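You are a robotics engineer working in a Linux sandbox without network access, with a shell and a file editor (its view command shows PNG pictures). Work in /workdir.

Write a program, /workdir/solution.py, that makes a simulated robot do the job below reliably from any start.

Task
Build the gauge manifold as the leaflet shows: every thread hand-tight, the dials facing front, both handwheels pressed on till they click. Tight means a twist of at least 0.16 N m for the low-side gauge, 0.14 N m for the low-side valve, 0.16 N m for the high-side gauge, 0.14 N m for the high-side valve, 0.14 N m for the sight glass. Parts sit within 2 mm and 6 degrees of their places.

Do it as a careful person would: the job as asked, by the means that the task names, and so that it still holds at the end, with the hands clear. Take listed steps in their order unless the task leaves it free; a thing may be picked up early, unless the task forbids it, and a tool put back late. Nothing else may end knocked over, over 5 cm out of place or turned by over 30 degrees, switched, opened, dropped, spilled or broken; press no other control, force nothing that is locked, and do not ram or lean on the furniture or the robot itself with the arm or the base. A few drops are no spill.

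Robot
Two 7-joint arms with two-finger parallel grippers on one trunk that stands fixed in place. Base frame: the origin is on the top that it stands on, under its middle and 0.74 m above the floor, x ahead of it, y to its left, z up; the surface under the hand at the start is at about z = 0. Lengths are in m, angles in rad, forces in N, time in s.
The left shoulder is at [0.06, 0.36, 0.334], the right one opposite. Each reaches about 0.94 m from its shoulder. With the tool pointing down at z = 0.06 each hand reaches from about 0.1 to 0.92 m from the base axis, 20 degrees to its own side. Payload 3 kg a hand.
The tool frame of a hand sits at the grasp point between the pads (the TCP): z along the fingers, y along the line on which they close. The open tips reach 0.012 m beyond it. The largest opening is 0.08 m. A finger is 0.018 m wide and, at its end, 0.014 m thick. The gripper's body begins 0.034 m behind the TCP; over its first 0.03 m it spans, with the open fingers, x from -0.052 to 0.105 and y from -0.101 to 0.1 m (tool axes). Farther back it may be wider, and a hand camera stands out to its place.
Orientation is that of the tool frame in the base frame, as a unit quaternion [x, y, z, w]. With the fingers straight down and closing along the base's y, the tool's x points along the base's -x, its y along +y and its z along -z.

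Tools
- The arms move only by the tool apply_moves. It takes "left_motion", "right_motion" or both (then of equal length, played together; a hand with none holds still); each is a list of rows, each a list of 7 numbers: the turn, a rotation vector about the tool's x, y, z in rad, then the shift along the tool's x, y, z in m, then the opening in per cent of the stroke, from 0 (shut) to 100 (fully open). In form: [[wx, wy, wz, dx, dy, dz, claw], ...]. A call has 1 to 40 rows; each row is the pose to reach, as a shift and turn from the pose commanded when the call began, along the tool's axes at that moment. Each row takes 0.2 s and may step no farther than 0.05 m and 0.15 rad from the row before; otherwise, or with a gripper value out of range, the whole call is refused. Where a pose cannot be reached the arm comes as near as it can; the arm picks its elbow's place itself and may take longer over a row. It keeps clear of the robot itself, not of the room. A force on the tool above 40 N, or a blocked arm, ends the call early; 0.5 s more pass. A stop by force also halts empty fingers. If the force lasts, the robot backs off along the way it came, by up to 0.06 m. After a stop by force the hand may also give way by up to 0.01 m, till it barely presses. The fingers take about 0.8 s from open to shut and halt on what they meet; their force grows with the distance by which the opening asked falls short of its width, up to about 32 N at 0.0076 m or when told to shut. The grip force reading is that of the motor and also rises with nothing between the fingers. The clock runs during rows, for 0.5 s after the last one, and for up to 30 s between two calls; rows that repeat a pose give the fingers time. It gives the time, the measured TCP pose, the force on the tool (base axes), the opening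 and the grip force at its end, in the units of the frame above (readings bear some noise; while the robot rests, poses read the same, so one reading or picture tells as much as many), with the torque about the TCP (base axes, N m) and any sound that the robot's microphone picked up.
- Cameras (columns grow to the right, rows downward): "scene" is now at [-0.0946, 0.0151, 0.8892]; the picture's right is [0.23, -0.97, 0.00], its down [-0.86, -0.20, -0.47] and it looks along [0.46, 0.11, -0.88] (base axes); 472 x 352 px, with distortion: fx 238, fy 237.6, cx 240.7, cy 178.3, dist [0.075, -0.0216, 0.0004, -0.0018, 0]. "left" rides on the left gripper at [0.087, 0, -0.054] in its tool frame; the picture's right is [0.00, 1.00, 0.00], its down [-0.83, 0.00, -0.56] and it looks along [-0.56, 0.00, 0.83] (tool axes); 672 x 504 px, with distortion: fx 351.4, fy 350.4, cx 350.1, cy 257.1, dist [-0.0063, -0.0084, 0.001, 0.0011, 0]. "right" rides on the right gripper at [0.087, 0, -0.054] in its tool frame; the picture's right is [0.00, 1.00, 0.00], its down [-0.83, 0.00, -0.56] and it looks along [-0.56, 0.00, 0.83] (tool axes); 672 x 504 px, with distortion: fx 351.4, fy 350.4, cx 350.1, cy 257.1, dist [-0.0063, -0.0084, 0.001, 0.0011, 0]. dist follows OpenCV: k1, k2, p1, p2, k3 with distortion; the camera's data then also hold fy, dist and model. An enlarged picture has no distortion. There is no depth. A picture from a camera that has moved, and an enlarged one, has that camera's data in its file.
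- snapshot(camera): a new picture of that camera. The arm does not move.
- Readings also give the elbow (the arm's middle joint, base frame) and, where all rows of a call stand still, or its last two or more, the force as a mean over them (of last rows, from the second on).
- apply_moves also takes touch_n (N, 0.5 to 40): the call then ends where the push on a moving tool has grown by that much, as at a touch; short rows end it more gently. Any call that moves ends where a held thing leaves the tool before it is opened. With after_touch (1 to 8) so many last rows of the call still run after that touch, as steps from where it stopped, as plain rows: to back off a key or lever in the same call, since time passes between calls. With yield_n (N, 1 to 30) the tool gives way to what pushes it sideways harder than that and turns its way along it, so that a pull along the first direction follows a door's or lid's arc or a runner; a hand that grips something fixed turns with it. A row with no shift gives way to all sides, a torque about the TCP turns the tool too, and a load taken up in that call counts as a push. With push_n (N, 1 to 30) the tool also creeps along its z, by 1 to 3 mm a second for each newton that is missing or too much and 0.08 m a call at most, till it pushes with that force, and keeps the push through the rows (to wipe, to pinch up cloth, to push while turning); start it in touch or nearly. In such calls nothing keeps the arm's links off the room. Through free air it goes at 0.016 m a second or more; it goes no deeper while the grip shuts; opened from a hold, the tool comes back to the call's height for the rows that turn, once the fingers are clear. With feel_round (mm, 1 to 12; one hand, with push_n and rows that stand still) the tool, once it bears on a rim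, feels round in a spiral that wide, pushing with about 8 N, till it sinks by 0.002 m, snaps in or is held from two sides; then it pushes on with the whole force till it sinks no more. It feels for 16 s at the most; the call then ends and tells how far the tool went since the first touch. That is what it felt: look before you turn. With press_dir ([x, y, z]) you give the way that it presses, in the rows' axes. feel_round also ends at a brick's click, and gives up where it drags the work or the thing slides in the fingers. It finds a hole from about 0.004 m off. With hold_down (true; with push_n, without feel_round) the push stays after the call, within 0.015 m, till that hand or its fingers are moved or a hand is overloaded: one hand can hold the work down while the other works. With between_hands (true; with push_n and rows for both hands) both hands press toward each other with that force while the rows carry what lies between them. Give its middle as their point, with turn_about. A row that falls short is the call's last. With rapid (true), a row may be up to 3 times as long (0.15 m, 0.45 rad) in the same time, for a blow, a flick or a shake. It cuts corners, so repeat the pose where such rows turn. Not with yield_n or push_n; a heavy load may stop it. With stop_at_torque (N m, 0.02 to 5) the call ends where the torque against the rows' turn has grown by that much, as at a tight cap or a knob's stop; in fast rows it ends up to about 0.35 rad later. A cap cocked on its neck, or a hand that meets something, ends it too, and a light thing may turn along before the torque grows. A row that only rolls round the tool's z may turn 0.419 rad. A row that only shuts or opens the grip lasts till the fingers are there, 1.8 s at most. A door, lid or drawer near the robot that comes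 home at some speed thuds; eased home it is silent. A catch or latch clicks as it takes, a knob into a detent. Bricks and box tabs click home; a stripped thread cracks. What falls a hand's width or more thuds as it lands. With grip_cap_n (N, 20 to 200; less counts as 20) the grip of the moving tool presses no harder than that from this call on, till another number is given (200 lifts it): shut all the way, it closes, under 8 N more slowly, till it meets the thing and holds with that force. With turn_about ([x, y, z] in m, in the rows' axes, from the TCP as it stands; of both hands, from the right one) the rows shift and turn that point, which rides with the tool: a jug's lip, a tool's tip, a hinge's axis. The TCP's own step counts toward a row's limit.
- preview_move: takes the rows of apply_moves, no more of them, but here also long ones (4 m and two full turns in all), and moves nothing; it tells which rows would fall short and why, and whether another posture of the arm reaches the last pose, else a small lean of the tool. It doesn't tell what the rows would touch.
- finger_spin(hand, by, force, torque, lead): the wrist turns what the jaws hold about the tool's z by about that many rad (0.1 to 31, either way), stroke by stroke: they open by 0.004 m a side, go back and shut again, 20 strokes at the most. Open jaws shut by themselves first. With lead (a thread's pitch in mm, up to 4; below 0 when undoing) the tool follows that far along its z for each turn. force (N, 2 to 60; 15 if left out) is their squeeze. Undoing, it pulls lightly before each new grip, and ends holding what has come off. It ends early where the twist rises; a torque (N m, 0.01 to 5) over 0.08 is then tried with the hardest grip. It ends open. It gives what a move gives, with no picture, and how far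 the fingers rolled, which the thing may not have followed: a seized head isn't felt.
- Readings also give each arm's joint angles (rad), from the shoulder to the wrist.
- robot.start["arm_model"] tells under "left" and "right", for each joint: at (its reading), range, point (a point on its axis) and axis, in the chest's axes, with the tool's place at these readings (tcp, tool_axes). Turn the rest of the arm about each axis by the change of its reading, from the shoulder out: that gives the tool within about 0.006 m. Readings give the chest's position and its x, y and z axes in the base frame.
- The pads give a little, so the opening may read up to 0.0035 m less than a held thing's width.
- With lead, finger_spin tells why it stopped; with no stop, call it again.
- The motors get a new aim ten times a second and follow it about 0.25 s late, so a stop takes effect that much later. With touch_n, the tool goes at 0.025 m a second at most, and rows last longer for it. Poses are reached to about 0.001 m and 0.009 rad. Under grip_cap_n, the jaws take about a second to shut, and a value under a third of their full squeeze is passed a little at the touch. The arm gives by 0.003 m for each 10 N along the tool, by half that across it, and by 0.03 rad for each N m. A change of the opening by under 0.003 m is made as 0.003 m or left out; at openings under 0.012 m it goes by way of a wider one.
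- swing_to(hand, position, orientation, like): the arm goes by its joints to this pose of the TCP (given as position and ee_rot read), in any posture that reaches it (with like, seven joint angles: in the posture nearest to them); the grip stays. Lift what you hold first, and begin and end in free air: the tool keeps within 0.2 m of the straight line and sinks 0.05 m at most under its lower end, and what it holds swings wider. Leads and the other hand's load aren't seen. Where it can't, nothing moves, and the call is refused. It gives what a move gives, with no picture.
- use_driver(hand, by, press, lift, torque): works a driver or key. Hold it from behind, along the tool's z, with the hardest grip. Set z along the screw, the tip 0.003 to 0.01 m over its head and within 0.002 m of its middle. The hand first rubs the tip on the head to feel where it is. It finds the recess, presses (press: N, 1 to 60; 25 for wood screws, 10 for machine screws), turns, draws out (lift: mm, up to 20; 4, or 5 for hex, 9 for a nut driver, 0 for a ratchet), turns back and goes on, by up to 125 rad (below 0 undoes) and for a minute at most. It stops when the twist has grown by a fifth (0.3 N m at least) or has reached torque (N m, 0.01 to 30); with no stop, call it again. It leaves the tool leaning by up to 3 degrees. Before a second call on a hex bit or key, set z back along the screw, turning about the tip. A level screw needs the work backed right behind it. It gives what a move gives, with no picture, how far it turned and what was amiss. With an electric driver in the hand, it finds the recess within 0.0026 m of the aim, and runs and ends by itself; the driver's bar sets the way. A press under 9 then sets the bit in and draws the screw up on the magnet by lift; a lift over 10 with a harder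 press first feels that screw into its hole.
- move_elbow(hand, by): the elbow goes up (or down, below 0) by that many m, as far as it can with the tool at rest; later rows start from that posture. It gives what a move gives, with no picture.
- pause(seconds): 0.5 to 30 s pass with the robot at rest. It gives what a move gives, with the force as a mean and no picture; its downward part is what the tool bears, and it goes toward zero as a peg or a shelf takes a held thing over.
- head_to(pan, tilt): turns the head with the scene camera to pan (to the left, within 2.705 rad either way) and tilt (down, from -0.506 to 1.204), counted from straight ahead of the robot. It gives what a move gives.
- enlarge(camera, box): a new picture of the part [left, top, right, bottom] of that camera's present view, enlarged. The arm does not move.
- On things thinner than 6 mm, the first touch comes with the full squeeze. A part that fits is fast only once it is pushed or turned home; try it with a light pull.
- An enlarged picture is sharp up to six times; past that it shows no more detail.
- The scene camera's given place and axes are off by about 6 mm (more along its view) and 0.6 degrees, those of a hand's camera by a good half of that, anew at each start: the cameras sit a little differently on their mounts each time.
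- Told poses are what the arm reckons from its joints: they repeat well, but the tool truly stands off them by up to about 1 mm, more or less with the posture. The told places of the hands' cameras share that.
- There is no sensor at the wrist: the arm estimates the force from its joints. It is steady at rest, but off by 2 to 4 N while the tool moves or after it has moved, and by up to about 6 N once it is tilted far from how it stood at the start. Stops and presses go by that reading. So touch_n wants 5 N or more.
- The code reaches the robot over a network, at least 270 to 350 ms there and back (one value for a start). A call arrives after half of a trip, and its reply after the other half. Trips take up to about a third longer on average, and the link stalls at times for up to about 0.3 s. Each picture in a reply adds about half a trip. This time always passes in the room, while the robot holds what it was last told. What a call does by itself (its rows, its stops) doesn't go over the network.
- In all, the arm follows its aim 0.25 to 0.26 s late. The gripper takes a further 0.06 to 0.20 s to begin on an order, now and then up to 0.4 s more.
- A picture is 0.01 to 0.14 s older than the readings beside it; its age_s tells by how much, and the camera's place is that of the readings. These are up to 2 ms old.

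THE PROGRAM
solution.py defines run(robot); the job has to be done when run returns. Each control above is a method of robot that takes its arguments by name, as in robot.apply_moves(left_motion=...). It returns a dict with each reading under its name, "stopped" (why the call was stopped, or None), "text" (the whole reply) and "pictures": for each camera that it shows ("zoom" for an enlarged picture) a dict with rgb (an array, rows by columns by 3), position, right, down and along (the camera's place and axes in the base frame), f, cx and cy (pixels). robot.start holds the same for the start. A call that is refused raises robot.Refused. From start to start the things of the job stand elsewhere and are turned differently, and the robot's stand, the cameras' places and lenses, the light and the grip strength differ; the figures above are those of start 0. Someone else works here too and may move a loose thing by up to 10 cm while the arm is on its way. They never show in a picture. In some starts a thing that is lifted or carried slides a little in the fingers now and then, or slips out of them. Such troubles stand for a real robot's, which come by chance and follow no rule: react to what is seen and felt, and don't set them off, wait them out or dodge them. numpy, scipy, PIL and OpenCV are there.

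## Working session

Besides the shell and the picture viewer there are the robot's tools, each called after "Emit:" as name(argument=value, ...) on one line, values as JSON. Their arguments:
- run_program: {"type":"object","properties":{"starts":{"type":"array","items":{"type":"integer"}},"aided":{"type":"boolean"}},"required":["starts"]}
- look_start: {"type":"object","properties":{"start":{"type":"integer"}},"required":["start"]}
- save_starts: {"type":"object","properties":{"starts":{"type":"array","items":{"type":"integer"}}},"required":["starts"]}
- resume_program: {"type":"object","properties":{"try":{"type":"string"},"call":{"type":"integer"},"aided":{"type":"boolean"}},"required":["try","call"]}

Start 0 reads:
time_s: 0.0
left_position: [0.5437, 0.2264, 0.2922]
left_ee_rot: [0.0, 1.0, 0.0, 0.0]
left_wrist_force: [0.0, 0.0, 0.0]
left_wrist_torque: [0.0, 0.0, 0.0]
left_gripper_width: 0.0801
left_grasp_force: 0.1
left_joint angles: [0.187, -0.091, 0.082, 2.283, 0.009, 0.948, 0.264]
left_elbow: [0.1111, 0.3429, 0.656]
right_position: [0.4616, -0.1498, 0.3322]
right_ee_rot: [-0.001, 1.0, -0.002, 0.0]
right_wrist_force: [0.0, 0.0, 0.0]
right_wrist_torque: [0.0, 0.0, 0.0]
right_gripper_width: 0.0801
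right_grasp_force: 0.0
right_joint angles: [1.145, -0.347, -0.621, 2.37, -0.23, 1.07, 0.663]
right_elbow: [0.086, -0.4202, 0.6538]
chest position: [0.0, 0.0001, 0.334]
chest axes: [[1.0, 0.0004, 0.0], [-0.0004, 1.0, 0.0], [0.0, 0.0, 1.0]]
head pan, tilt: [0.227, 1.082]
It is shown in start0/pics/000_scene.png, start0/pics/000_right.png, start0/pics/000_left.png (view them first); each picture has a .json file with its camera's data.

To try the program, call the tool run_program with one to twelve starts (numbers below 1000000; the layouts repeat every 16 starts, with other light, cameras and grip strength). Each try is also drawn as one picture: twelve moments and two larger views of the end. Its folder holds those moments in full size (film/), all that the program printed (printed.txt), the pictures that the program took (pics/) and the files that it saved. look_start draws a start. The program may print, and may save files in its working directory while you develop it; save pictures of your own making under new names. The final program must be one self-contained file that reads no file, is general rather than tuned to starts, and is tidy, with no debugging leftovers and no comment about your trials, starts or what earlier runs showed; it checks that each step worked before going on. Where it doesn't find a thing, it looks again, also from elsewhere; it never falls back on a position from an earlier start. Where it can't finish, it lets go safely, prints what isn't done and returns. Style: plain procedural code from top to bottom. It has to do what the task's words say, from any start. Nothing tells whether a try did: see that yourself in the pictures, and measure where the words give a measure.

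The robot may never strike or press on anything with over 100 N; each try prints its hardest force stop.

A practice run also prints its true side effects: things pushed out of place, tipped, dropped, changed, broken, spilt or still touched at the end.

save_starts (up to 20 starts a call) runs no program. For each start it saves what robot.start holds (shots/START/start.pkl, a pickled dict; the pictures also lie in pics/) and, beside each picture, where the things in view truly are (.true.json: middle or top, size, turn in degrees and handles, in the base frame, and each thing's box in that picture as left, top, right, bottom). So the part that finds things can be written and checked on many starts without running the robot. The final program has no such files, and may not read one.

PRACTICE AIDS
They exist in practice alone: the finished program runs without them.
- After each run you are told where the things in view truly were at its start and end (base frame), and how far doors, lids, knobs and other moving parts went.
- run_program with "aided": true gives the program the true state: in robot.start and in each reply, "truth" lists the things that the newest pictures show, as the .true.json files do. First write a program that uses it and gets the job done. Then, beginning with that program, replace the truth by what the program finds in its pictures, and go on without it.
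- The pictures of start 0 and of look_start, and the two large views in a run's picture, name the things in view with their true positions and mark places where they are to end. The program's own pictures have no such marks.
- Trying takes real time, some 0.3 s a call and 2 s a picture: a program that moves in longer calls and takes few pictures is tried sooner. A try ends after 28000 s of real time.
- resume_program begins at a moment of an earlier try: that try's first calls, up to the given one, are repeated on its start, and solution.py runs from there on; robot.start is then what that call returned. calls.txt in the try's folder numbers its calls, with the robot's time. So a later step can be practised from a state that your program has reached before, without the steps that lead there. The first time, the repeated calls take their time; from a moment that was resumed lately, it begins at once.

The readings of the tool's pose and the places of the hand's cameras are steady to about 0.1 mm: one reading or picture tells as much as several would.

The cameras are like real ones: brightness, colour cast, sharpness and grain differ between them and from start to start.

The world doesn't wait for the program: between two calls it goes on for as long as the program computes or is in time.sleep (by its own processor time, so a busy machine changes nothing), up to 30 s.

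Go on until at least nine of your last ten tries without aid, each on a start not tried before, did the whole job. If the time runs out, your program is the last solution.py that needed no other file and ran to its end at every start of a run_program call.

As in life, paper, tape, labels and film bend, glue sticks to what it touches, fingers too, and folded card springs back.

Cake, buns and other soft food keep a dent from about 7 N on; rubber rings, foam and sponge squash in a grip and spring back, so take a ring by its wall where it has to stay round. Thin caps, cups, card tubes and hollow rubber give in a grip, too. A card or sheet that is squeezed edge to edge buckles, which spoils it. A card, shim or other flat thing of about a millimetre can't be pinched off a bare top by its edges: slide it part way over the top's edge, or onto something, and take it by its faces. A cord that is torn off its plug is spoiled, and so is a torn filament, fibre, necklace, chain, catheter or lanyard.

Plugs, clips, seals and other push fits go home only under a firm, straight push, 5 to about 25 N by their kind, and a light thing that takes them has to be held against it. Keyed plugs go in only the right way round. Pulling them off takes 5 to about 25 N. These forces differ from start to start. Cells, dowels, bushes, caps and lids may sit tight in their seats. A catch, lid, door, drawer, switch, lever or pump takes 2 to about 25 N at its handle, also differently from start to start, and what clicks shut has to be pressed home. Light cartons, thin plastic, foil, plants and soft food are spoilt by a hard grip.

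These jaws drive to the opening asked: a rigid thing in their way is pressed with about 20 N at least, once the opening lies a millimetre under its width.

```bash
cd /workdir; ls -laR . | head -50; cat start0/pics/*.json; nproc; free -g; python3 -V
```

```text
.:
total 16
drwxr-xr-x  4 agent agent 4096 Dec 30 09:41 .
drwxr-xr-x 22 root  root  4096 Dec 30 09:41 ..
drwxr-xr-x  2 agent agent 4096 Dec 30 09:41 pics
drwxr-xr-x  3 agent agent 4096 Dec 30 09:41 start0

./pics:
total 8
drwxr-xr-x 2 agent agent 4096 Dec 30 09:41 .
drwxr-xr-x 4 agent agent 4096 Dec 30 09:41 ..

./start0:
total 12
drwxr-xr-x 3 agent agent 4096 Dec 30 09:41 .
drwxr-xr-x 4 agent agent 4096 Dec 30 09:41 ..
drwxr-xr-x 2 agent agent 4096 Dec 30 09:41 pics

./start0/pics:
total 1188
drwxr-xr-x 2 agent agent   4096 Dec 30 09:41 .
drwxr-xr-x 3 agent agent   4096 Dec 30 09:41 ..
-rw-r--r-- 1 agent agent    271 Jan  1  1970 000_left.json
-rw-r--r-- 1 agent agent 413517 Jan  1  1970 000_left.png
-rw-r--r-- 1 agent agent    275 Jan  1  1970 000_right.json
-rw-r--r-- 1 agent agent 513279 Jan  1  1970 000_right.png
-rw-r--r-- 1 agent agent    276 Jan  1  1970 000_scene.json
-rw-r--r-- 1 agent agent 264776 Jan  1  1970 000_scene.png
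{"position": [0.4564, 0.2267, 0.3455], "right": [-0.0011, 1.0, 0.0006], "down": [0.8271, 0.0006, 0.562], "along": [0.562, 0.0011, -0.8271], "f": 351.4, "cx": 350.1, "cy": 257.1, "fy": 350.4, "dist": [-0.0063, -0.0084, 0.001, 0.0011, 0], "model": "radial", "age_s": 0.026}{"position": [0.375, -0.1499, 0.3865], "right": [-0.0024, 1.0, -0.0027], "down": [0.8276, 0.0036, 0.5614], "along": [0.5614, -0.0008, -0.8276], "f": 351.4, "cx": 350.1, "cy": 257.1, "fy": 350.4, "dist": [-0.0063, -0.0084, 0.001, 0.0011, 0], "model": "radial", "age_s": 0.037}{"position": [-0.0946, 0.0151, 0.8892], "right": [0.2252, -0.9743, 0.0], "down": [-0.8599, -0.1988, -0.4701], "along": [0.458, 0.1059, -0.8826], "f": 238.0, "cx": 240.7, "cy": 178.3, "fy": 237.6, "dist": [0.075, -0.0216, 0.0004, -0.0018, 0], "model": "radial", "age_s": 0.019}2
               total        used        free      shared  buff/cache   available
Mem:               3           0           3           0           0           3
Swap:              0           0           0
Python 3.13.15
```

View /workdir/start0/pics/000_scene.png

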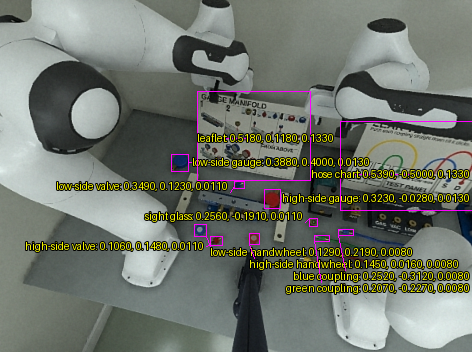

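View /workdir/start0/pics/000_right.png

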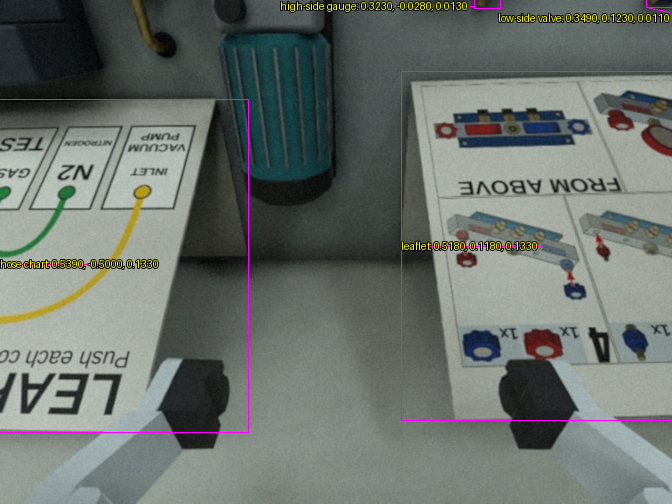

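View /workdir/start0/pics/000_left.png

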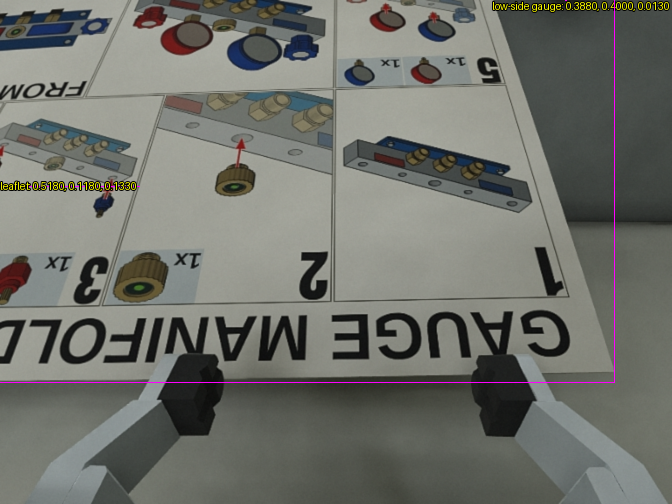

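Emit:
save_starts(starts=[0,1,2,3,4,5,6,7,8,9,10,11,12,13,14,15])

```text
shots/0: start.pkl, pics/000_scene.true.json, pics/000_right.true.json, pics/000_left.true.json
shots/1: start.pkl, pics/000_scene.true.json, pics/000_right.true.json, pics/000_left.true.json
shots/2: start.pkl, pics/000_scene.true.json, pics/000_right.true.json, pics/000_left.true.json
shots/3: start.pkl, pics/000_scene.true.json, pics/000_right.true.json, pics/000_left.true.json
shots/4: start.pkl, pics/000_scene.true.json, pics/000_right.true.json, pics/000_left.true.json
shots/5: start.pkl, pics/000_scene.true.json, pics/000_right.true.json, pics/000_left.true.json
shots/6: start.pkl, pics/000_scene.true.json, pics/000_right.true.json, pics/000_left.true.json
shots/7: start.pkl, pics/000_scene.true.json, pics/000_right.true.json, pics/000_left.true.json
shots/8: start.pkl, pics/000_scene.true.json, pics/000_right.true.json, pics/000_left.true.json
shots/9: start.pkl, pics/000_scene.true.json, pics/000_right.true.json, pics/000_left.true.json
shots/10: start.pkl, pics/000_scene.true.json, pics/000_right.true.json, pics/000_left.true.json
shots/11: start.pkl, pics/000_scene.true.json, pics/000_right.true.json, pics/000_left.true.json
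shots/12: start.pkl, pics/000_scene.true.json, pics/000_right.true.json, pics/000_left.true.json
shots/13: start.pkl, pics/000_scene.true.json, pics/000_right.true.json, pics/000_left.true.json
shots/14: start.pkl, pics/000_scene.true.json, pics/000_right.true.json, pics/000_left.true.json
shots/15: start.pkl, pics/000_scene.true.json, pics/000_right.true.json, pics/000_left.true.json
```

Emit:
look_start(start=1)

```text
time_s: 0.0
left_position: [0.5251, 0.1951, 0.2684]
left_ee_rot: [0.0, 1.0, 0.0, 0.001]
left_wrist_force: [0.0, 0.0, 0.0]
left_wrist_torque: [0.0, 0.0, 0.0]
left_gripper_width: 0.0801
left_grasp_force: 0.1
left_joint angles: [0.255, -0.082, 0.084, 2.34, 0.009, 0.881, 0.335]
left_elbow: [0.112, 0.339, 0.6559]
right_position: [0.508, -0.264, 0.3478]
right_ee_rot: [0.0, 1.0, 0.0, 0.0]
right_wrist_force: [0.0, 0.0, 0.0]
right_wrist_torque: [0.0, 0.0, 0.0]
right_gripper_width: 0.0801
right_grasp_force: 0.0
right_joint angles: [0.087, -0.283, 0.117, 2.335, 0.037, 1.087, 0.182]
right_elbow: [0.05, -0.351, 0.66]
chest position: [-0.0002, -0.0001, 0.3341]
chest axes: [[1.0, 0.0, 0.0], [0.0, 1.0, 0.0], [0.0, 0.0, 1.0]]
head pan, tilt: [0.183, 1.136]
pictures: runs/002_start1/pics/000_scene.png, runs/002_start1/pics/000_right.png, runs/002_start1/pics/000_left.png
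```

```bash
cd /workdir; python3 -c "
import json,pickle
d=json.load(open('shots/0/pics/000_scene.true.json'))
print(type(d))
for t in (d if isinstance(d,list) else d.items()): print(t)
s=pickle.load(open('shots/0/start.pkl','rb'))
for k,v in s.items():
    if k!='pictures': print(k,':',v)
for k,v in s['pictures'].items(): print(k,{a:(b if a!='rgb' else b.shape) for a,b in v.items()})
"
```

```text
<class 'dict'>
('time_s', 0.0)
('things', [{'name': 'sight glass', 'centre': [0.256, -0.191, 0.011], 'size': [0.028, 0.028, 0.022], 'yaw': -19.0, 'tilt': 0, 'foot_top_z': [0.0, 0.022], 'box': [309, 218, 317, 226]}, {'name': 'low-side valve', 'centre': [0.349, 0.123, 0.011], 'size': [0.022, 0.025, 0.042], 'yaw': -58.0, 'tilt': 90, 'foot_top_z': [0.0, 0.022], 'box': [234, 181, 244, 188]}, {'name': 'high-side valve', 'centre': [0.106, 0.148, 0.011], 'size': [0.022, 0.025, 0.042], 'yaw': -44.0, 'tilt': 90, 'foot_top_z': [0.0, 0.022], 'box': [210, 236, 222, 245]}, {'name': 'low-side handwheel', 'centre': [0.129, 0.219, 0.008], 'size': [0.038, 0.038, 0.016], 'yaw': -48.0, 'tilt': 0, 'foot_top_z': [0.0, 0.016], 'box': [194, 224, 206, 236]}, {'name': 'high-side handwheel', 'centre': [0.145, 0.016, 0.008], 'size': [0.038, 0.038, 0.016], 'yaw': 65.0, 'tilt': 0, 'foot_top_z': [0.0, 0.016], 'box': [249, 233, 259, 244]}, {'name': 'low-side gauge', 'centre': [0.388, 0.4, 0.013], 'size': [0.063, 0.026, 0.092], 'yaw': 67.0, 'tilt': 90, 'foot_top_z': [0.0, 0.026], 'box': [171, 154, 188, 171]}, {'name': 'high-side gauge', 'centre': [0.323, -0.028, 0.013], 'size': [0.063, 0.026, 0.092], 'yaw': -110.0, 'tilt': 90, 'foot_top_z': [0.0, 0.026], 'box': [264, 189, 280, 208]}, {'name': 'leaflet', 'centre': [0.518, 0.118, 0.133], 'size': [0.42, 0.193, 0.265], 'yaw': -88.0, 'tilt': 0, 'foot_top_z': [0.0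, 0.265], 'box': [197, 91, 310, 180]}, {'name': 'blue coupling', 'centre': [0.252, -0.312, 0.008], 'size': [0.016, 0.016, 0.049], 'yaw': -173.0, 'tilt': 90, 'foot_top_z': [0.0, 0.016], 'box': [338, 229, 353, 235]}, {'name': 'green coupling', 'centre': [0.207, -0.227, 0.008], 'size': [0.016, 0.016, 0.049], 'yaw': -173.0, 'tilt': 90, 'foot_top_z': [0.0, 0.016], 'box': [314, 235, 329, 241]}, {'name': 'hose chart', 'centre': [0.539, -0.5, 0.133], 'size': [0.42, 0.193, 0.265], 'yaw': -90.0, 'tilt': 0, 'foot_top_z': [0.0, 0.265], 'box': [340, 121, 486, 210]}])
stopped : None
text : time_s: 0.0
left_position: [0.5437, 0.2264, 0.2922]
left_ee_rot: [0.0, 1.0, 0.0, 0.0]
left_wrist_force: [0.0, 0.0, 0.0]
left_wrist_torque: [0.0, 0.0, 0.0]
left_gripper_width: 0.0801
left_grasp_force: 0.1
left_joint angles: [0.187, -0.091, 0.082, 2.283, 0.009, 0.948, 0.264]
left_elbow: [0.1111, 0.3429, 0.656]
right_position: [0.4616, -0.1498, 0.3322]
right_ee_rot: [-0.001, 1.0, -0.002, 0.0]
right_wrist_force: [0.0, 0.0, 0.0]
right_wrist_torque: [0.0, 0.0, 0.0]
right_gripper_width: 0.0801
right_grasp_force: 0.0
right_joint angles: [1.145, -0.347, -0.621, 2.37, -0.23, 1.07, 0.663]
right_elbow: [0.086, -0.4202, 0.6538]
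chest position: [0.0, 0.0001, 0.334]
chest axes: [[1.0, 0.0004, 0.0], [-0.0004, 1.0, 0.0], [0.0, 0.0, 1.0]]
head pan, tilt: [0.227, 1.082]
time_s : 0.0
left_position : [0.5437, 0.2264, 0.2922]
left_ee_rot : [0.0, 1.0, 0.0, 0.0]
left_wrist_force : [0.0, 0.0, 0.0]
left_wrist_torque : [0.0, 0.0, 0.0]
left_gripper_width : 0.0801
left_grasp_force : 0.1
left_joint angles : [0.187, -0.091, 0.082, 2.283, 0.009, 0.948, 0.264]
left_elbow : [0.1111, 0.3429, 0.656]
right_position : [0.4616, -0.1498, 0.3322]
right_ee_rot : [-0.001, 1.0, -0.002, 0.0]
right_wrist_force : [0.0, 0.0, 0.0]
right_wrist_torque : [0.0, 0.0, 0.0]
right_gripper_width : 0.0801
right_grasp_force : 0.0
right_joint angles : [1.145, -0.347, -0.621, 2.37, -0.23, 1.07, 0.663]
right_elbow : [0.086, -0.4202, 0.6538]
chest position : [0.0, 0.0001, 0.334]
chest axes : [[1.0, 0.0004, 0.0], [-0.0004, 1.0, 0.0], [0.0, 0.0, 1.0]]
head pan, tilt : [0.227, 1.082]
arm_model : {'left': {'at': [0.18623, -0.09006, 0.08255, 2.28324, 0.0089, 0.94789, 0.26337], 'range': [[-2.86234, 2.86234], [-1.72788, 1.72788], [-2.86234, 2.86234], [0.10472, 3.03687], [-2.86234, 2.86234], [-0.57596, 3.12414], [-3.64774, 2.07694]], 'point': [[0.06, 0.36, 0.0], [0.06, 0.36, 0.0], [0.0321, 0.3653, 0.3148], [0.1113, 0.3434, 0.3221], [0.4587, 0.249, 0.1652], [0.4587, 0.249, 0.1652], [0.5437, 0.2262, 0.0582]], 'axis': [[0.0, 0.0, -1.0], [0.1852, 0.9827, 0.0], [0.0883, -0.0166, -0.996], [0.2652, 0.9642, 0.0074], [-0.7843, 0.2113, 0.5833], [0.2602, 0.9655, 0.0002], [-0.0001, -0.0002, 1.0]], 'slides': [False, False, False, False, False, False, False], 'tcp': [0.5437, 0.2262, -0.0418], 'tool_axes': [[-1.0, -0.0002, -0.0001], [-0.0002, 1.0, 0.0002], [0.0001, 0.0002, -1.0]]}, 'right': {'at': [1.14563, -0.3468, -0.62169, 2.37068, -0.23003, 1.06989, 0.6634], 'range':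 [[-2.86234, 2.86234], [-1.72788, 1.72788], [-2.86234, 2.86234], [0.10472, 3.03687], [-2.86234, 2.86234], [-0.57596, 3.12414], [-3.64774, 2.07694]], 'point': [[0.06, -0.36, 0.0], [0.06, -0.36, 0.0], [0.0157, -0.4578, 0.2972], [0.0855, -0.4202, 0.32], [0.3924, -0.2036, 0.2053], [0.3924, -0.2036, 0.2053], [0.4616, -0.1496, 0.0981]], 'axis': [[0.0, 0.0, 1.0], [-0.911, 0.4125, 0.0], [-0.1402, -0.3096, 0.9405], [-0.5146, 0.8343, 0.1979], [0.6899, 0.5399, -0.4822], [-0.6171, 0.7869, -0.0019], [-0.0006, -0.0029, -1.0]], 'slides': [False, False, False, False, False, False, False], 'tcp': [0.4615, -0.1499, -0.0019], 'tool_axes': [[-1.0, -0.0016, 0.0006], [-0.0016, 1.0, -0.0029], [-0.0006, -0.0029, -1.0]]}}
scene {'position': array([-0.0946,  0.0151,  0.8892]), 'right': array([ 0.2252, -0.9743,  0.    ]), 'down': array([-0.8599, -0.1988, -0.4701]), 'along': array([ 0.458 ,  0.1059, -0.8826]), 'f': 238.0, 'cx': 240.7, 'cy': 178.3, 'fy': 237.6, 'dist': array([ 0.075 , -0.0216,  0.0004, -0.0018,  0.    ]), 'model': 'radial', 'age_s': 0.019, 'rgb': (352, 472, 3)}
right {'position': array([ 0.375 , -0.1499,  0.3865]), 'right': array([-0.0024,  1.    , -0.0027]), 'down': array([0.8276, 0.0036, 0.5614]), 'along': array([ 5.614e-01, -8.000e-04, -8.276e-01]), 'f': 351.4, 'cx': 350.1, 'cy': 257.1, 'fy': 350.4, 'dist': array([-0.0063, -0.0084,  0.001 ,  0.0011,  0.    ]), 'model': 'radial', 'age_s': 0.037, 'rgb': (504, 672, 3)}
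left {'position': array([0.4564, 0.2267, 0.3455]), 'right': array([-1.1e-03,  1.0e+00,  6.0e-04]), 'down': array([8.271e-01, 6.000e-04, 5.620e-01]), 'along': array([ 0.562 ,  0.0011, -0.8271]), 'f': 351.4, 'cx': 350.1, 'cy': 257.1, 'fy': 350.4, 'dist': array([-0.0063, -0.0084,  0.001 ,  0.0011,  0.    ]), 'model': 'radial', 'age_s': 0.026, 'rgb': (504, 672, 3)}
```

View /workdir/runs/002_start1/pics/000_scene.png

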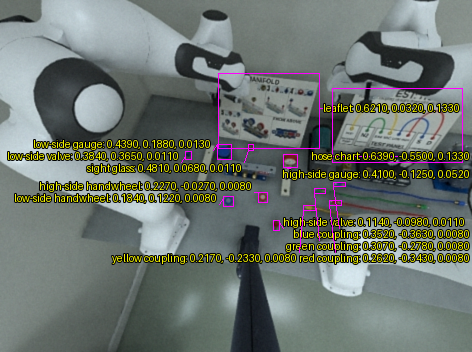

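```bash
cd /workdir; python3 -c "
import json,pickle
for i in range(16):
    print('---',i)
    seen={}
    for c in ['scene','left','right']:
        d=json.load(open(f'shots/{i}/pics/000_{c}.true.json'))
        for t in d['things']: seen.setdefault(t['name'],t)
    for n,t in seen.items():
        if 'coupling' in n: continue
        print('  ',n,t['centre'],t['size'],t['yaw'],t['tilt'],t['foot_top_z'],{k:v for k,v in t.items() if k not in('name','centre','size','yaw','tilt','foot_top_z','box')})
"
```

```text
--- 0
   sight glass [0.256, -0.191, 0.011] [0.028, 0.028, 0.022] -19.0 0 [0.0, 0.022] {}
   low-side valve [0.349, 0.123, 0.011] [0.022, 0.025, 0.042] -58.0 90 [0.0, 0.022] {}
   high-side valve [0.106, 0.148, 0.011] [0.022, 0.025, 0.042] -44.0 90 [0.0, 0.022] {}
   low-side handwheel [0.129, 0.219, 0.008] [0.038, 0.038, 0.016] -48.0 0 [0.0, 0.016] {}
   high-side handwheel [0.145, 0.016, 0.008] [0.038, 0.038, 0.016] 65.0 0 [0.0, 0.016] {}
   low-side gauge [0.388, 0.4, 0.013] [0.063, 0.026, 0.092] 67.0 90 [0.0, 0.026] {}
   high-side gauge [0.323, -0.028, 0.013] [0.063, 0.026, 0.092] -110.0 90 [0.0, 0.026] {}
   leaflet [0.518, 0.118, 0.133] [0.42, 0.193, 0.265] -88.0 0 [0.0, 0.265] {}
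   hose chart [0.539, -0.5, 0.133] [0.42, 0.193, 0.265] -90.0 0 [0.0, 0.265] {}
--- 1
   sight glass [0.481, 0.068, 0.011] [0.028, 0.028, 0.022] -56.0 0 [0.0, 0.022] {}
   low-side valve [0.384, 0.365, 0.011] [0.022, 0.025, 0.042] 171.0 90 [0.0, 0.022] {}
   high-side valve [0.114, -0.098, 0.011] [0.022, 0.025, 0.042] 180.0 90 [0.0, 0.022] {}
   low-side handwheel [0.184, 0.122, 0.008] [0.038, 0.038, 0.016] -94.0 0 [0.0, 0.016] {}
   high-side handwheel [0.227, -0.027, 0.008] [0.038, 0.038, 0.016] 101.0 0 [0.0, 0.016] {}
   low-side gauge [0.439, 0.188, 0.013] [0.063, 0.026, 0.092] -116.0 90 [0.0, 0.026] {}
   high-side gauge [0.41, -0.125, 0.052] [0.063, 0.026, 0.092] -90.0 0 [0.006, 0.098] {}
   leaflet [0.621, 0.032, 0.133] [0.42, 0.193, 0.265] -90.0 0 [0.0, 0.265] {}
   hose chart [0.639, -0.55, 0.133] [0.42, 0.193, 0.265] -90.0 0 [0.0, 0.265] {}
--- 2
   sight glass [0.432, -0.032, 0.011] [0.028, 0.028, 0.022] 29.0 0 [0.0, 0.022] {}
   low-side valve [0.18, 0.143, 0.011] [0.022, 0.025, 0.042] -13.0 90 [0.0, 0.022] {}
   high-side valve [0.253, 0.087, 0.011] [0.022, 0.025, 0.042] -124.0 90 [0.0, 0.022] {}
   low-side handwheel [0.175, 0.057, 0.008] [0.038, 0.038, 0.016] 66.0 0 [0.0, 0.016] {}
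   high-side handwheel [0.261, -0.004, 0.008] [0.038, 0.038, 0.016] -40.0 0 [0.0, 0.016] {}
   low-side gauge [0.452, 0.194, 0.013] [0.063, 0.026, 0.092] 169.0 90 [0.0, 0.026] {}
   high-side gauge [0.41, -0.125, 0.052] [0.063, 0.026, 0.092] -90.0 0 [0.006, 0.098] {}
   leaflet [0.612, 0.015, 0.133] [0.42, 0.193, 0.265] -88.0 0 [0.0, 0.265] {}
   hose chart [0.639, -0.55, 0.133] [0.42, 0.193, 0.265] -90.0 0 [0.0, 0.265] {}
--- 3
   sight glass [0.49, -0.138, 0.011] [0.028, 0.028, 0.022] -42.0 0 [0.0, 0.022] {}
   low-side valve [0.448, 0.062, 0.011] [0.022, 0.025, 0.042] -89.0 90 [0.0, 0.022] {}
   high-side valve [0.464, -0.018, 0.011] [0.022, 0.025, 0.042] 168.0 90 [0.0, 0.022] {}
   low-side handwheel [0.193, 0.174, 0.008] [0.038, 0.038, 0.016] -111.0 0 [0.0, 0.016] {}
   high-side handwheel [0.234, 0.102, 0.008] [0.038, 0.038, 0.016] 88.0 0 [0.0, 0.016] {}
   low-side gauge [0.41, 0.315, 0.052] [0.063, 0.026, 0.092] -90.0 0 [0.006, 0.098] {}
   high-side gauge [0.435, -0.002, 0.026] [0.063, 0.026, 0.092] -28.0 98 [-0.004, 0.055] {}
   leaflet [0.616, 0.132, 0.133] [0.42, 0.193, 0.265] -90.0 0 [0.0, 0.265] {}
   hose chart [0.639, -0.5, 0.133] [0.42, 0.193, 0.265] -90.0 0 [0.0, 0.265] {}
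--- 4
   sight glass [0.243, -0.004, 0.011] [0.028, 0.028, 0.022] 21.0 0 [0.0, 0.022] {}
   low-side valve [0.164, 0.191, 0.011] [0.022, 0.025, 0.042] 127.0 90 [0.0, 0.022] {}
   high-side valve [0.452, -0.002, 0.011] [0.022, 0.025, 0.042] 118.0 90 [0.0, 0.022] {}
   low-side handwheel [0.201, 0.106, 0.008] [0.038, 0.038, 0.016] -106.0 0 [0.0, 0.016] {}
   high-side handwheel [0.221, -0.127, 0.008] [0.038, 0.038, 0.016] -77.0 0 [0.0, 0.016] {}
   low-side gauge [0.41, 0.165, 0.052] [0.063, 0.026, 0.092] -90.0 0 [0.006, 0.098] {}
   high-side gauge [0.399, -0.172, 0.046] [0.063, 0.026, 0.092] -81.0 0 [0.0, 0.092] {}
   leaflet [0.613, -0.076, 0.133] [0.42, 0.193, 0.265] -89.0 0 [0.0, 0.265] {}
   hose chart [0.639, -0.65, 0.133] [0.42, 0.193, 0.265] -90.0 0 [0.0, 0.265] {}
--- 5
   sight glass [0.174, -0.078, 0.011] [0.028, 0.028, 0.022] 156.0 0 [0.0, 0.022] {}
   low-side valve [0.304, 0.002, 0.013] [0.022, 0.025, 0.042] 161.0 73 [-0.003, 0.03] {}
   high-side valve [0.144, -0.206, 0.011] [0.022, 0.025, 0.042] 145.0 90 [0.0, 0.022] {}
   low-side handwheel [0.262, 0.163, 0.008] [0.038, 0.038, 0.016] -41.0 0 [0.0, 0.016] {}
   high-side handwheel [0.226, 0.058, 0.008] [0.038, 0.038, 0.016] 73.0 0 [0.0, 0.016] {}
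   low-side gauge [0.442, 0.082, 0.013] [0.063, 0.026, 0.092] 159.0 90 [0.0, 0.026] {}
   high-side gauge [0.453, -0.05, 0.013] [0.063, 0.026, 0.092] 142.0 90 [0.0, 0.026] {}
   leaflet [0.632, 0.028, 0.133] [0.42, 0.193, 0.265] -90.0 0 [0.0, 0.265] {}
   hose chart [0.639, -0.55, 0.133] [0.42, 0.193, 0.265] -90.0 0 [0.0, 0.265] {}
--- 6
   sight glass [0.306, 0.044, 0.011] [0.028, 0.028, 0.022] -80.0 0 [0.0, 0.022] {}
   low-side valve [0.136, 0.131, 0.011] [0.022, 0.025, 0.042] 136.0 90 [0.0, 0.022] {}
   high-side valve [0.427, 0.061, 0.011] [0.022, 0.025, 0.042] -147.0 90 [0.0, 0.022] {}
   low-side handwheel [0.255, 0.208, 0.008] [0.038, 0.038, 0.016] 102.0 0 [0.0, 0.016] {}
   high-side handwheel [0.223, 0.079, 0.008] [0.038, 0.038, 0.016] -153.0 0 [0.0, 0.016] {}
   low-side gauge [0.404, 0.33, 0.046] [0.063, 0.026, 0.092] 104.0 0 [0.0, 0.092] {}
   high-side gauge [0.41, -0.025, 0.052] [0.063, 0.026, 0.092] -90.0 0 [0.006, 0.098] {}
   leaflet [0.598, 0.123, 0.133] [0.42, 0.193, 0.265] -88.0 0 [0.0, 0.265] {}
   hose chart [0.639, -0.45, 0.133] [0.42, 0.193, 0.265] -90.0 0 [0.0, 0.265] {}
--- 7
   sight glass [0.471, 0.068, 0.011] [0.028, 0.028, 0.022] 119.0 0 [0.0, 0.022] {}
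   low-side valve [0.191, 0.088, 0.011] [0.022, 0.025, 0.042] -85.0 90 [0.0, 0.022] {}
   high-side valve [0.295, -0.068, 0.011] [0.022, 0.025, 0.042] 141.0 90 [0.0, 0.022] {}
   low-side handwheel [0.213, 0.182, 0.008] [0.038, 0.038, 0.016] 93.0 0 [0.0, 0.016] {}
   high-side handwheel [0.216, -0.023, 0.008] [0.038, 0.038, 0.016] -13.0 0 [0.0, 0.016] {}
   low-side gauge [0.406, 0.308, 0.013] [0.063, 0.026, 0.092] -118.0 90 [0.0, 0.026] {}
   high-side gauge [0.41, -0.125, 0.052] [0.063, 0.026, 0.092] -90.0 0 [0.006, 0.098] {}
   leaflet [0.615, 0.124, 0.133] [0.42, 0.193, 0.265] -88.0 0 [0.0, 0.265] {}
   hose chart [0.639, -0.55, 0.133] [0.42, 0.193, 0.265] -90.0 0 [0.0, 0.265] {}
--- 8
   sight glass [0.366, -0.163, 0.011] [0.028, 0.028, 0.022] -138.0 0 [0.0, 0.022] {}
   low-side valve [0.34, 0.368, 0.011] [0.022, 0.025, 0.042] -178.0 90 [0.0, 0.022] {}
   high-side valve [0.416, 0.243, 0.011] [0.022, 0.025, 0.042] 13.0 90 [0.0, 0.022] {}
   low-side handwheel [0.259, 0.209, 0.008] [0.038, 0.038, 0.016] -82.0 0 [0.0, 0.016] {}
   high-side handwheel [0.273, 0.037, 0.008] [0.038, 0.038, 0.016] 9.0 0 [0.0, 0.016] {}
   low-side gauge [0.41, 0.315, 0.052] [0.063, 0.026, 0.092] -90.0 0 [0.006, 0.098] {}
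   high-side gauge [0.43, -0.047, 0.046] [0.063, 0.026, 0.092] 94.0 0 [0.0, 0.092] {}
   leaflet [0.593, 0.173, 0.133] [0.42, 0.193, 0.265] -97.0 0 [0.0, 0.265] {}
   hose chart [0.639, -0.5, 0.133] [0.42, 0.193, 0.265] -90.0 0 [0.0, 0.265] {}
--- 9
   sight glass [0.352, -0.032, 0.011] [0.028, 0.028, 0.022] -21.0 0 [0.0, 0.022] {}
   low-side valve [0.248, 0.323, 0.011] [0.022, 0.025, 0.042] -179.0 90 [0.0, 0.022] {}
   high-side valve [0.075, -0.145, 0.011] [0.022, 0.025, 0.042] 64.0 90 [0.0, 0.022] {}
   low-side handwheel [0.118, 0.15, 0.008] [0.038, 0.038, 0.016] -75.0 0 [0.0, 0.016] {}
   high-side handwheel [0.104, 0.0, 0.008] [0.038, 0.038, 0.016] -108.0 0 [0.0, 0.016] {}
   low-side gauge [0.306, 0.232, 0.046] [0.063, 0.026, 0.092] 105.0 0 [0.0, 0.092] {}
   high-side gauge [0.31, -0.125, 0.052] [0.063, 0.026, 0.092] -90.0 0 [0.006, 0.098] {}
   leaflet [0.527, 0.066, 0.133] [0.42, 0.193, 0.265] -90.0 0 [0.0, 0.265] {}
   hose chart [0.539, -0.55, 0.133] [0.42, 0.193, 0.265] -90.0 0 [0.0, 0.265] {}
--- 10
   sight glass [0.389, 0.022, 0.011] [0.028, 0.028, 0.022] -121.0 0 [0.0, 0.022] {}
   low-side valve [0.259, 0.164, 0.011] [0.022, 0.025, 0.042] 77.0 90 [0.0, 0.022] {}
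   high-side valve [0.367, -0.099, 0.011] [0.022, 0.025, 0.042] 56.0 90 [0.0, 0.022] {}
   low-side handwheel [0.155, 0.032, 0.008] [0.038, 0.038, 0.016] -101.0 0 [0.0, 0.016] {}
   high-side handwheel [0.168, -0.045, 0.008] [0.038, 0.038, 0.016] -159.0 0 [0.0, 0.016] {}
   low-side gauge [0.363, 0.119, 0.019] [0.063, 0.026, 0.092] 150.0 96 [-0.002, 0.04] {}
   high-side gauge [0.344, -0.203, 0.046] [0.063, 0.026, 0.092] -176.0 0 [0.0, 0.092] {}
   leaflet [0.556, -0.036, 0.133] [0.42, 0.193, 0.265] -97.0 0 [0.0, 0.265] {}
   hose chart [0.589, -0.6, 0.133] [0.42, 0.193, 0.265] -90.0 0 [0.0, 0.265] {}
--- 11
   sight glass [0.334, 0.068, 0.011] [0.028, 0.028, 0.022] 170.0 0 [0.0, 0.022] {}
   low-side valve [0.065, 0.127, 0.011] [0.022, 0.025, 0.042] -87.0 90 [0.0, 0.022] {}
   high-side valve [0.12, 0.059, 0.011] [0.022, 0.025, 0.042] 170.0 90 [0.0, 0.022] {}
   low-side handwheel [0.156, 0.173, 0.008] [0.038, 0.038, 0.016] 159.0 0 [0.0, 0.016] {}
   high-side handwheel [0.146, -0.02, 0.008] [0.038, 0.038, 0.016] 14.0 0 [0.0, 0.016] {}
   low-side gauge [0.295, 0.28, 0.046] [0.063, 0.026, 0.092] -54.0 0 [0.0, 0.092] {}
   high-side gauge [0.31, -0.075, 0.052] [0.063, 0.026, 0.092] -90.0 0 [0.006, 0.098] {}
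   leaflet [0.5, 0.192, 0.133] [0.42, 0.193, 0.265] -91.0 0 [0.0, 0.265] {}
   hose chart [0.539, -0.5, 0.133] [0.42, 0.193, 0.265] -90.0 0 [0.0, 0.265] {}
--- 12
   sight glass [0.212, -0.149, 0.011] [0.028, 0.028, 0.022] -130.0 0 [0.0, 0.022] {}
   low-side valve [0.258, 0.204, 0.011] [0.022, 0.025, 0.042] -156.0 90 [0.0, 0.022] {}
   high-side valve [0.288, 0.076, 0.011] [0.022, 0.025, 0.042] -153.0 90 [0.0, 0.022] {}
   low-side handwheel [0.204, 0.087, 0.008] [0.038, 0.038, 0.016] -69.0 0 [0.0, 0.016] {}
   high-side handwheel [0.246, -0.053, 0.008] [0.038, 0.038, 0.016] 85.0 0 [0.0, 0.016] {}
   low-side gauge [0.425, 0.177, 0.014] [0.063, 0.026, 0.092] 98.0 92 [0.0, 0.029] {}
   high-side gauge [0.415, -0.051, 0.013] [0.063, 0.026, 0.092] -40.0 90 [0.0, 0.026] {}
   leaflet [0.616, 0.007, 0.133] [0.42, 0.193, 0.265] -93.0 0 [0.0, 0.265] {}
   hose chart [0.639, -0.55, 0.133] [0.42, 0.193, 0.265] -90.0 0 [0.0, 0.265] {}
--- 13
   sight glass [0.295, -0.268, 0.011] [0.028, 0.028, 0.022] -24.0 0 [0.0, 0.022] {}
   low-side valve [0.367, 0.046, 0.011] [0.022, 0.025, 0.042] 153.0 90 [0.0, 0.022] {}
   high-side valve [0.089, -0.036, 0.011] [0.022, 0.025, 0.042] 111.0 90 [0.0, 0.022] {}
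   low-side handwheel [0.15, 0.127, 0.008] [0.038, 0.038, 0.016] -100.0 0 [0.0, 0.016] {}
   high-side handwheel [0.18, -0.019, 0.008] [0.038, 0.038, 0.016] -130.0 0 [0.0, 0.016] {}
   low-side gauge [0.36, 0.215, 0.052] [0.063, 0.026, 0.092] -90.0 0 [0.006, 0.098] {}
   high-side gauge [0.358, -0.111, 0.013] [0.063, 0.026, 0.092] -1.0 90 [0.0, 0.026] {}
   leaflet [0.55, -0.028, 0.133] [0.42, 0.193, 0.265] -89.0 0 [0.0, 0.265] {}
   hose chart [0.589, -0.6, 0.133] [0.42, 0.193, 0.265] -90.0 0 [0.0, 0.265] {}
--- 14
   sight glass [0.243, 0.15, 0.011] [0.028, 0.028, 0.022] 179.0 0 [0.0, 0.022] {}
   low-side valve [0.355, 0.123, 0.014] [0.022, 0.025, 0.042] 4.0 73 [-0.003, 0.03] {}
   high-side valve [0.232, -0.118, 0.011] [0.022, 0.025, 0.042] 144.0 90 [0.0, 0.022] {}
   low-side handwheel [0.156, 0.131, 0.008] [0.038, 0.038, 0.016] 134.0 0 [0.0, 0.016] {}
   high-side handwheel [0.134, -0.014, 0.008] [0.038, 0.038, 0.016] -101.0 0 [0.0, 0.016] {}
   low-side gauge [0.36, 0.215, 0.052] [0.063, 0.026, 0.092] -90.0 0 [0.006, 0.098] {}
   high-side gauge [0.38, -0.126, 0.013] [0.063, 0.026, 0.092] 111.0 90 [0.0, 0.026] {}
   leaflet [0.567, 0.046, 0.133] [0.42, 0.193, 0.265] -87.0 0 [0.0, 0.265] {}
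   hose chart [0.589, -0.6, 0.133] [0.42, 0.193, 0.265] -90.0 0 [0.0, 0.265] {}
--- 15
   sight glass [0.315, -0.217, 0.011] [0.028, 0.028, 0.022] 59.0 0 [0.0, 0.022] {}
   low-side valve [0.446, 0.083, 0.011] [0.022, 0.025, 0.042] 1.0 90 [0.0, 0.022] {}
   high-side valve [0.251, 0.152, 0.011] [0.022, 0.025, 0.042] -179.0 90 [0.0, 0.022] {}
   low-side handwheel [0.131, 0.122, 0.008] [0.038, 0.038, 0.016] -162.0 0 [0.0, 0.016] {}
   high-side handwheel [0.209, 0.02, 0.008] [0.038, 0.038, 0.016] 59.0 0 [0.0, 0.016] {}
   low-side gauge [0.409, 0.381, 0.013] [0.063, 0.026, 0.092] 113.0 90 [0.0, 0.026] {}
   high-side gauge [0.41, -0.125, 0.052] [0.063, 0.026, 0.092] -90.0 0 [0.006, 0.098] {}
   leaflet [0.621, 0.112, 0.133] [0.42, 0.193, 0.265] -93.0 0 [0.0, 0.265] {}
   hose chart [0.639, -0.55, 0.133] [0.42, 0.193, 0.265] -90.0 0 [0.0, 0.265] {}
```

```bash
cd /workdir; mkdir -p tmp; python3 -c "
import pickle,cv2,numpy as np
ims=[]
for i in range(16):
    s=pickle.load(open(f'shots/{i}/start.pkl','rb'))
    im=s['pictures']['scene']['rgb'][50:270,140:400]
    im=cv2.resize(im,None,fx=2,fy=2,interpolation=cv2.INTER_CUBIC)
    cv2.putText(im,str(i),(5,25),0,1,(255,255,0),2)
    ims.append(im)
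for k in range(2):
    m=np.vstack([np.hstack(ims[k*8+r*3:min(k*8+r*3+3,k*8+8)]+([np.zeros_like(ims[0])] if r==2 else [])) for r in range(3)])
    cv2.imwrite(f'tmp/m{k}.png',m[:,:,::-1])
"
```

```text
(no output)
```

View /workdir/tmp/m0.png

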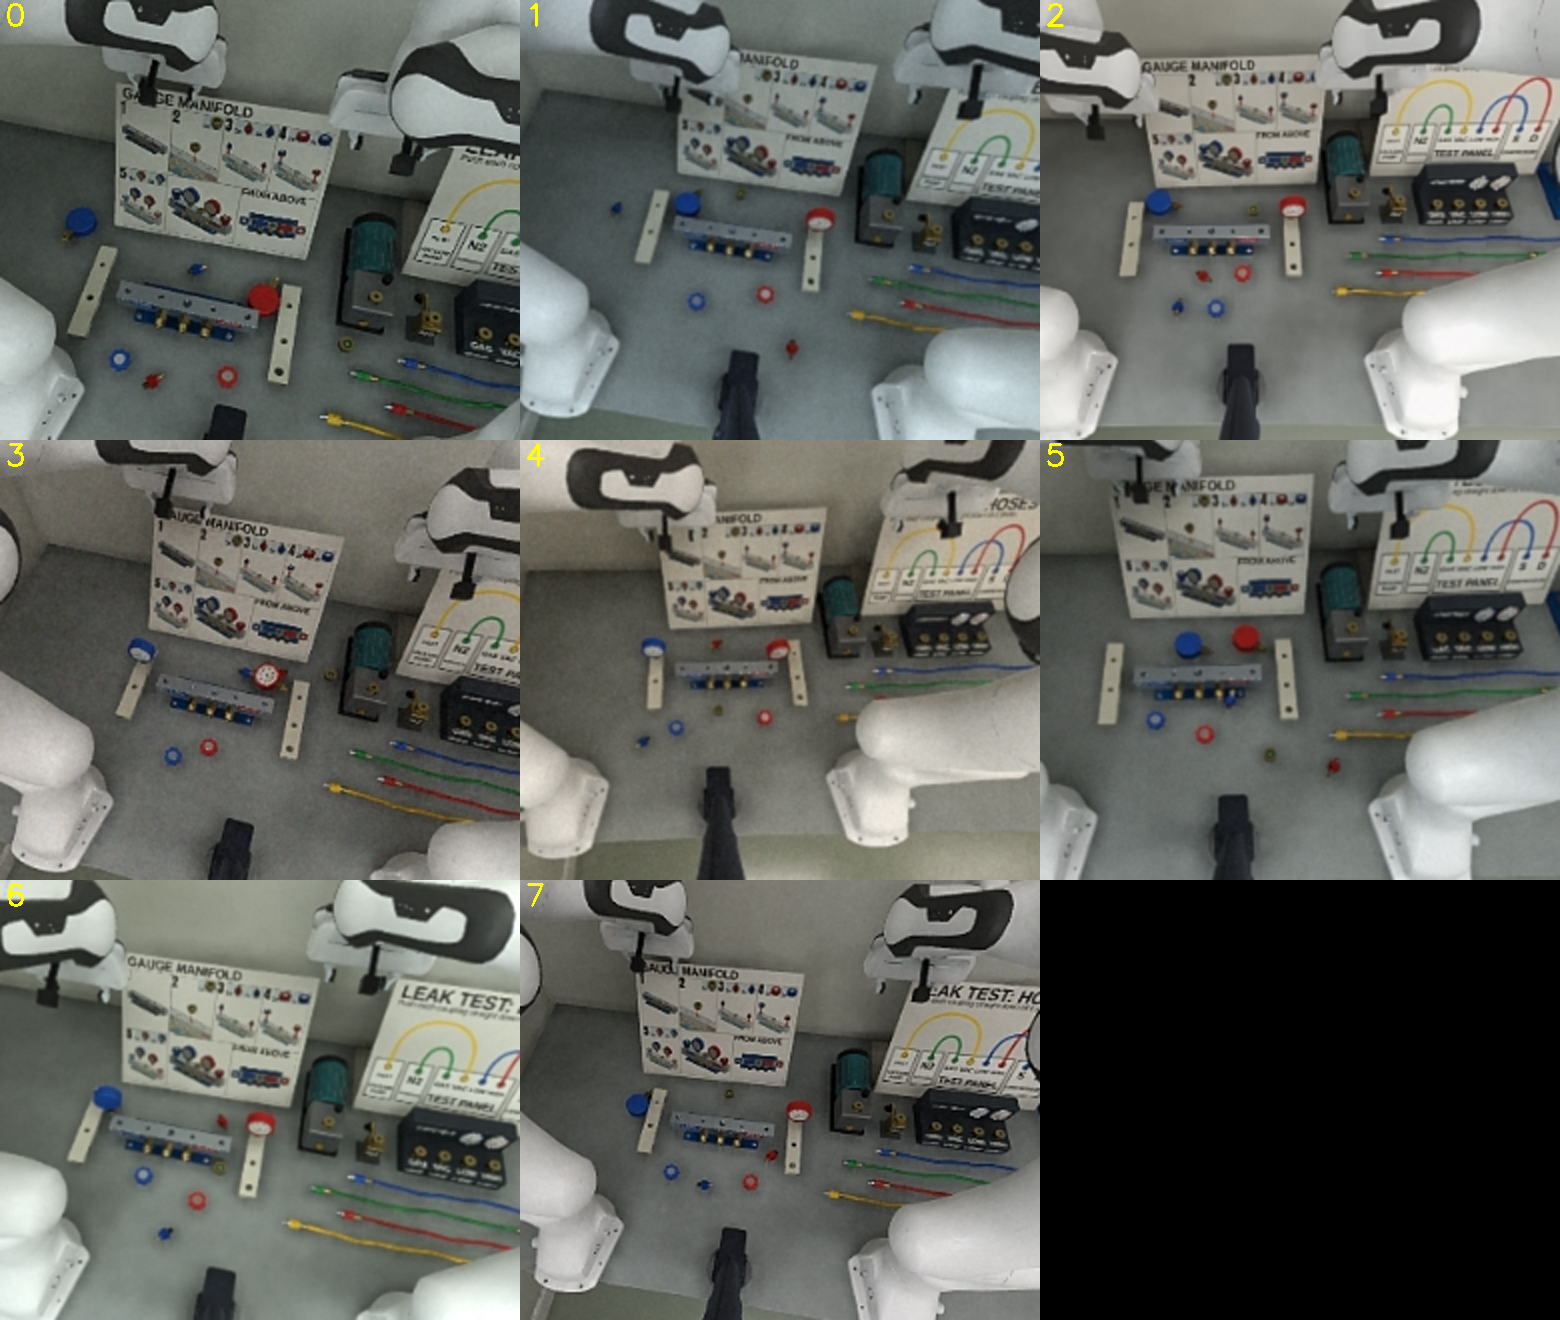

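View /workdir/tmp/m1.png

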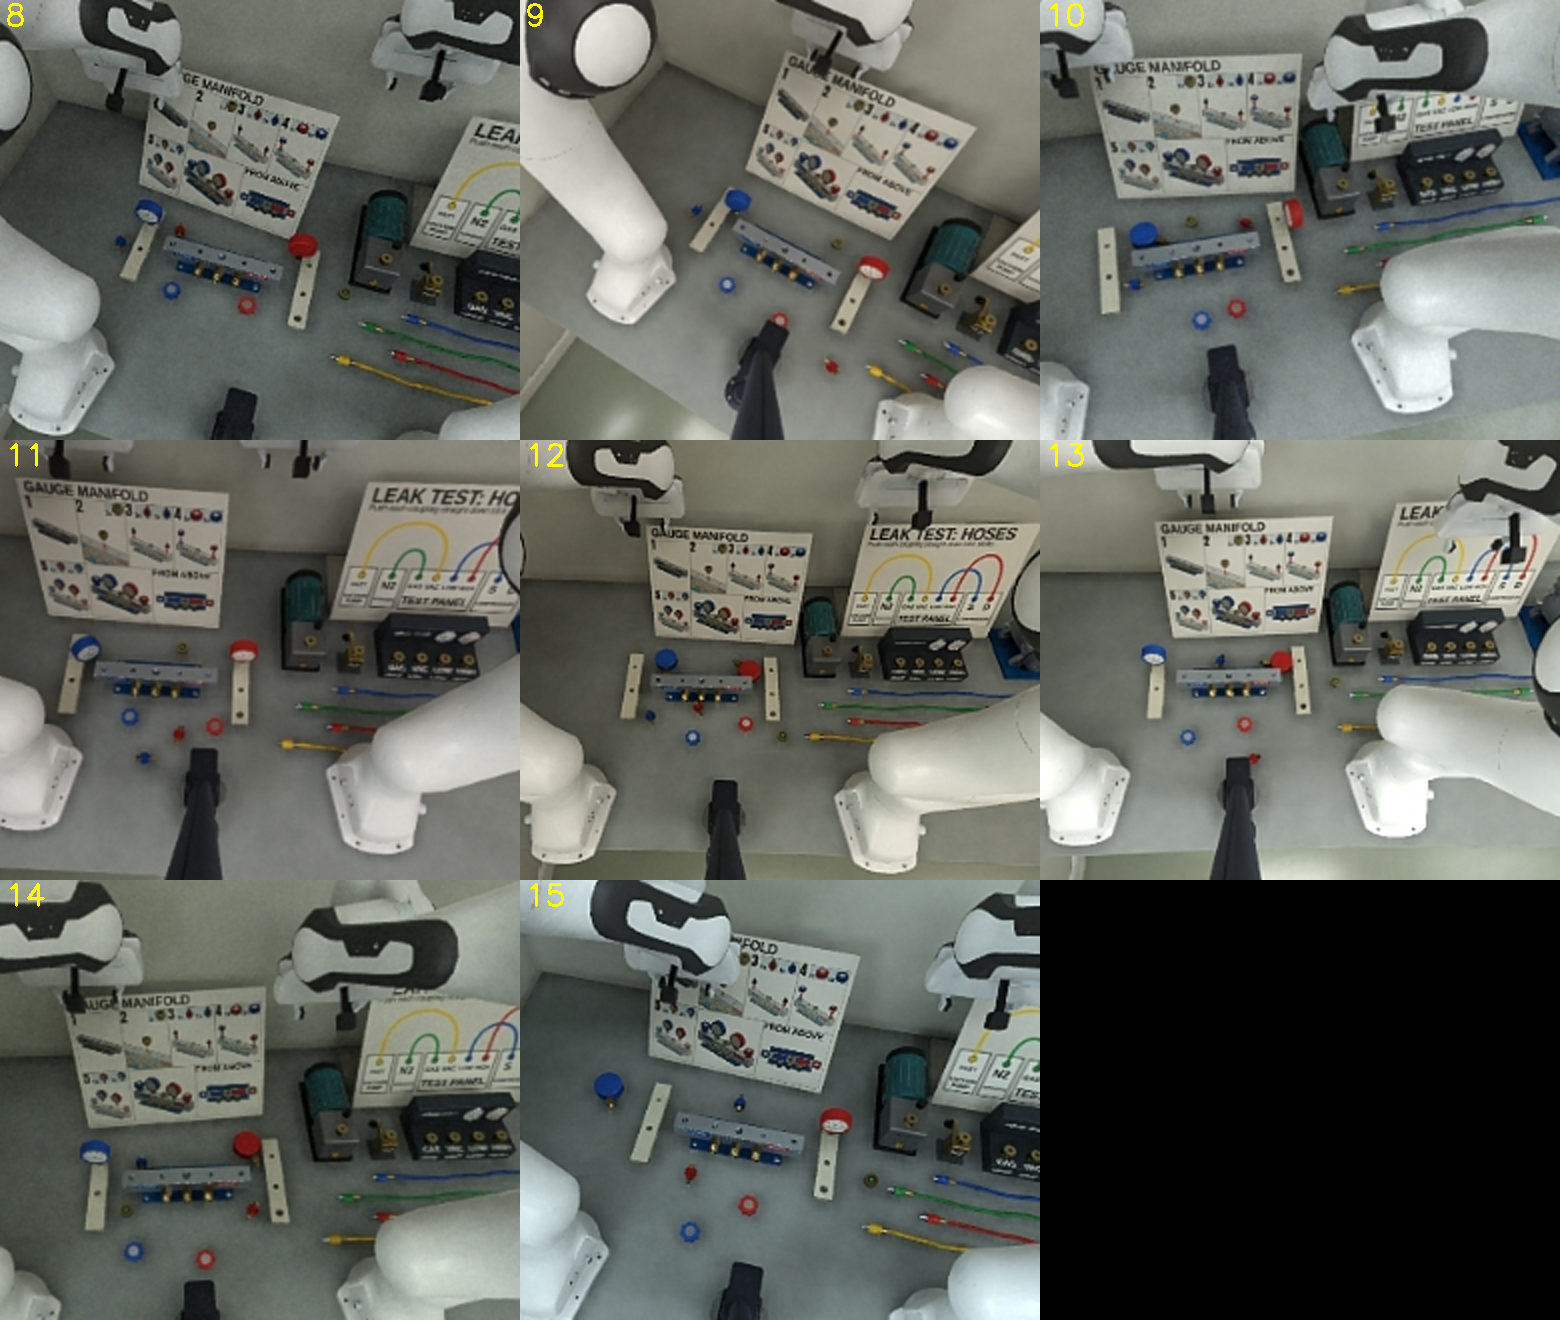

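```bash
cd /workdir; ls; ls runs
```

```text
pics
runs
shots
start0
tmp
002_start1
```

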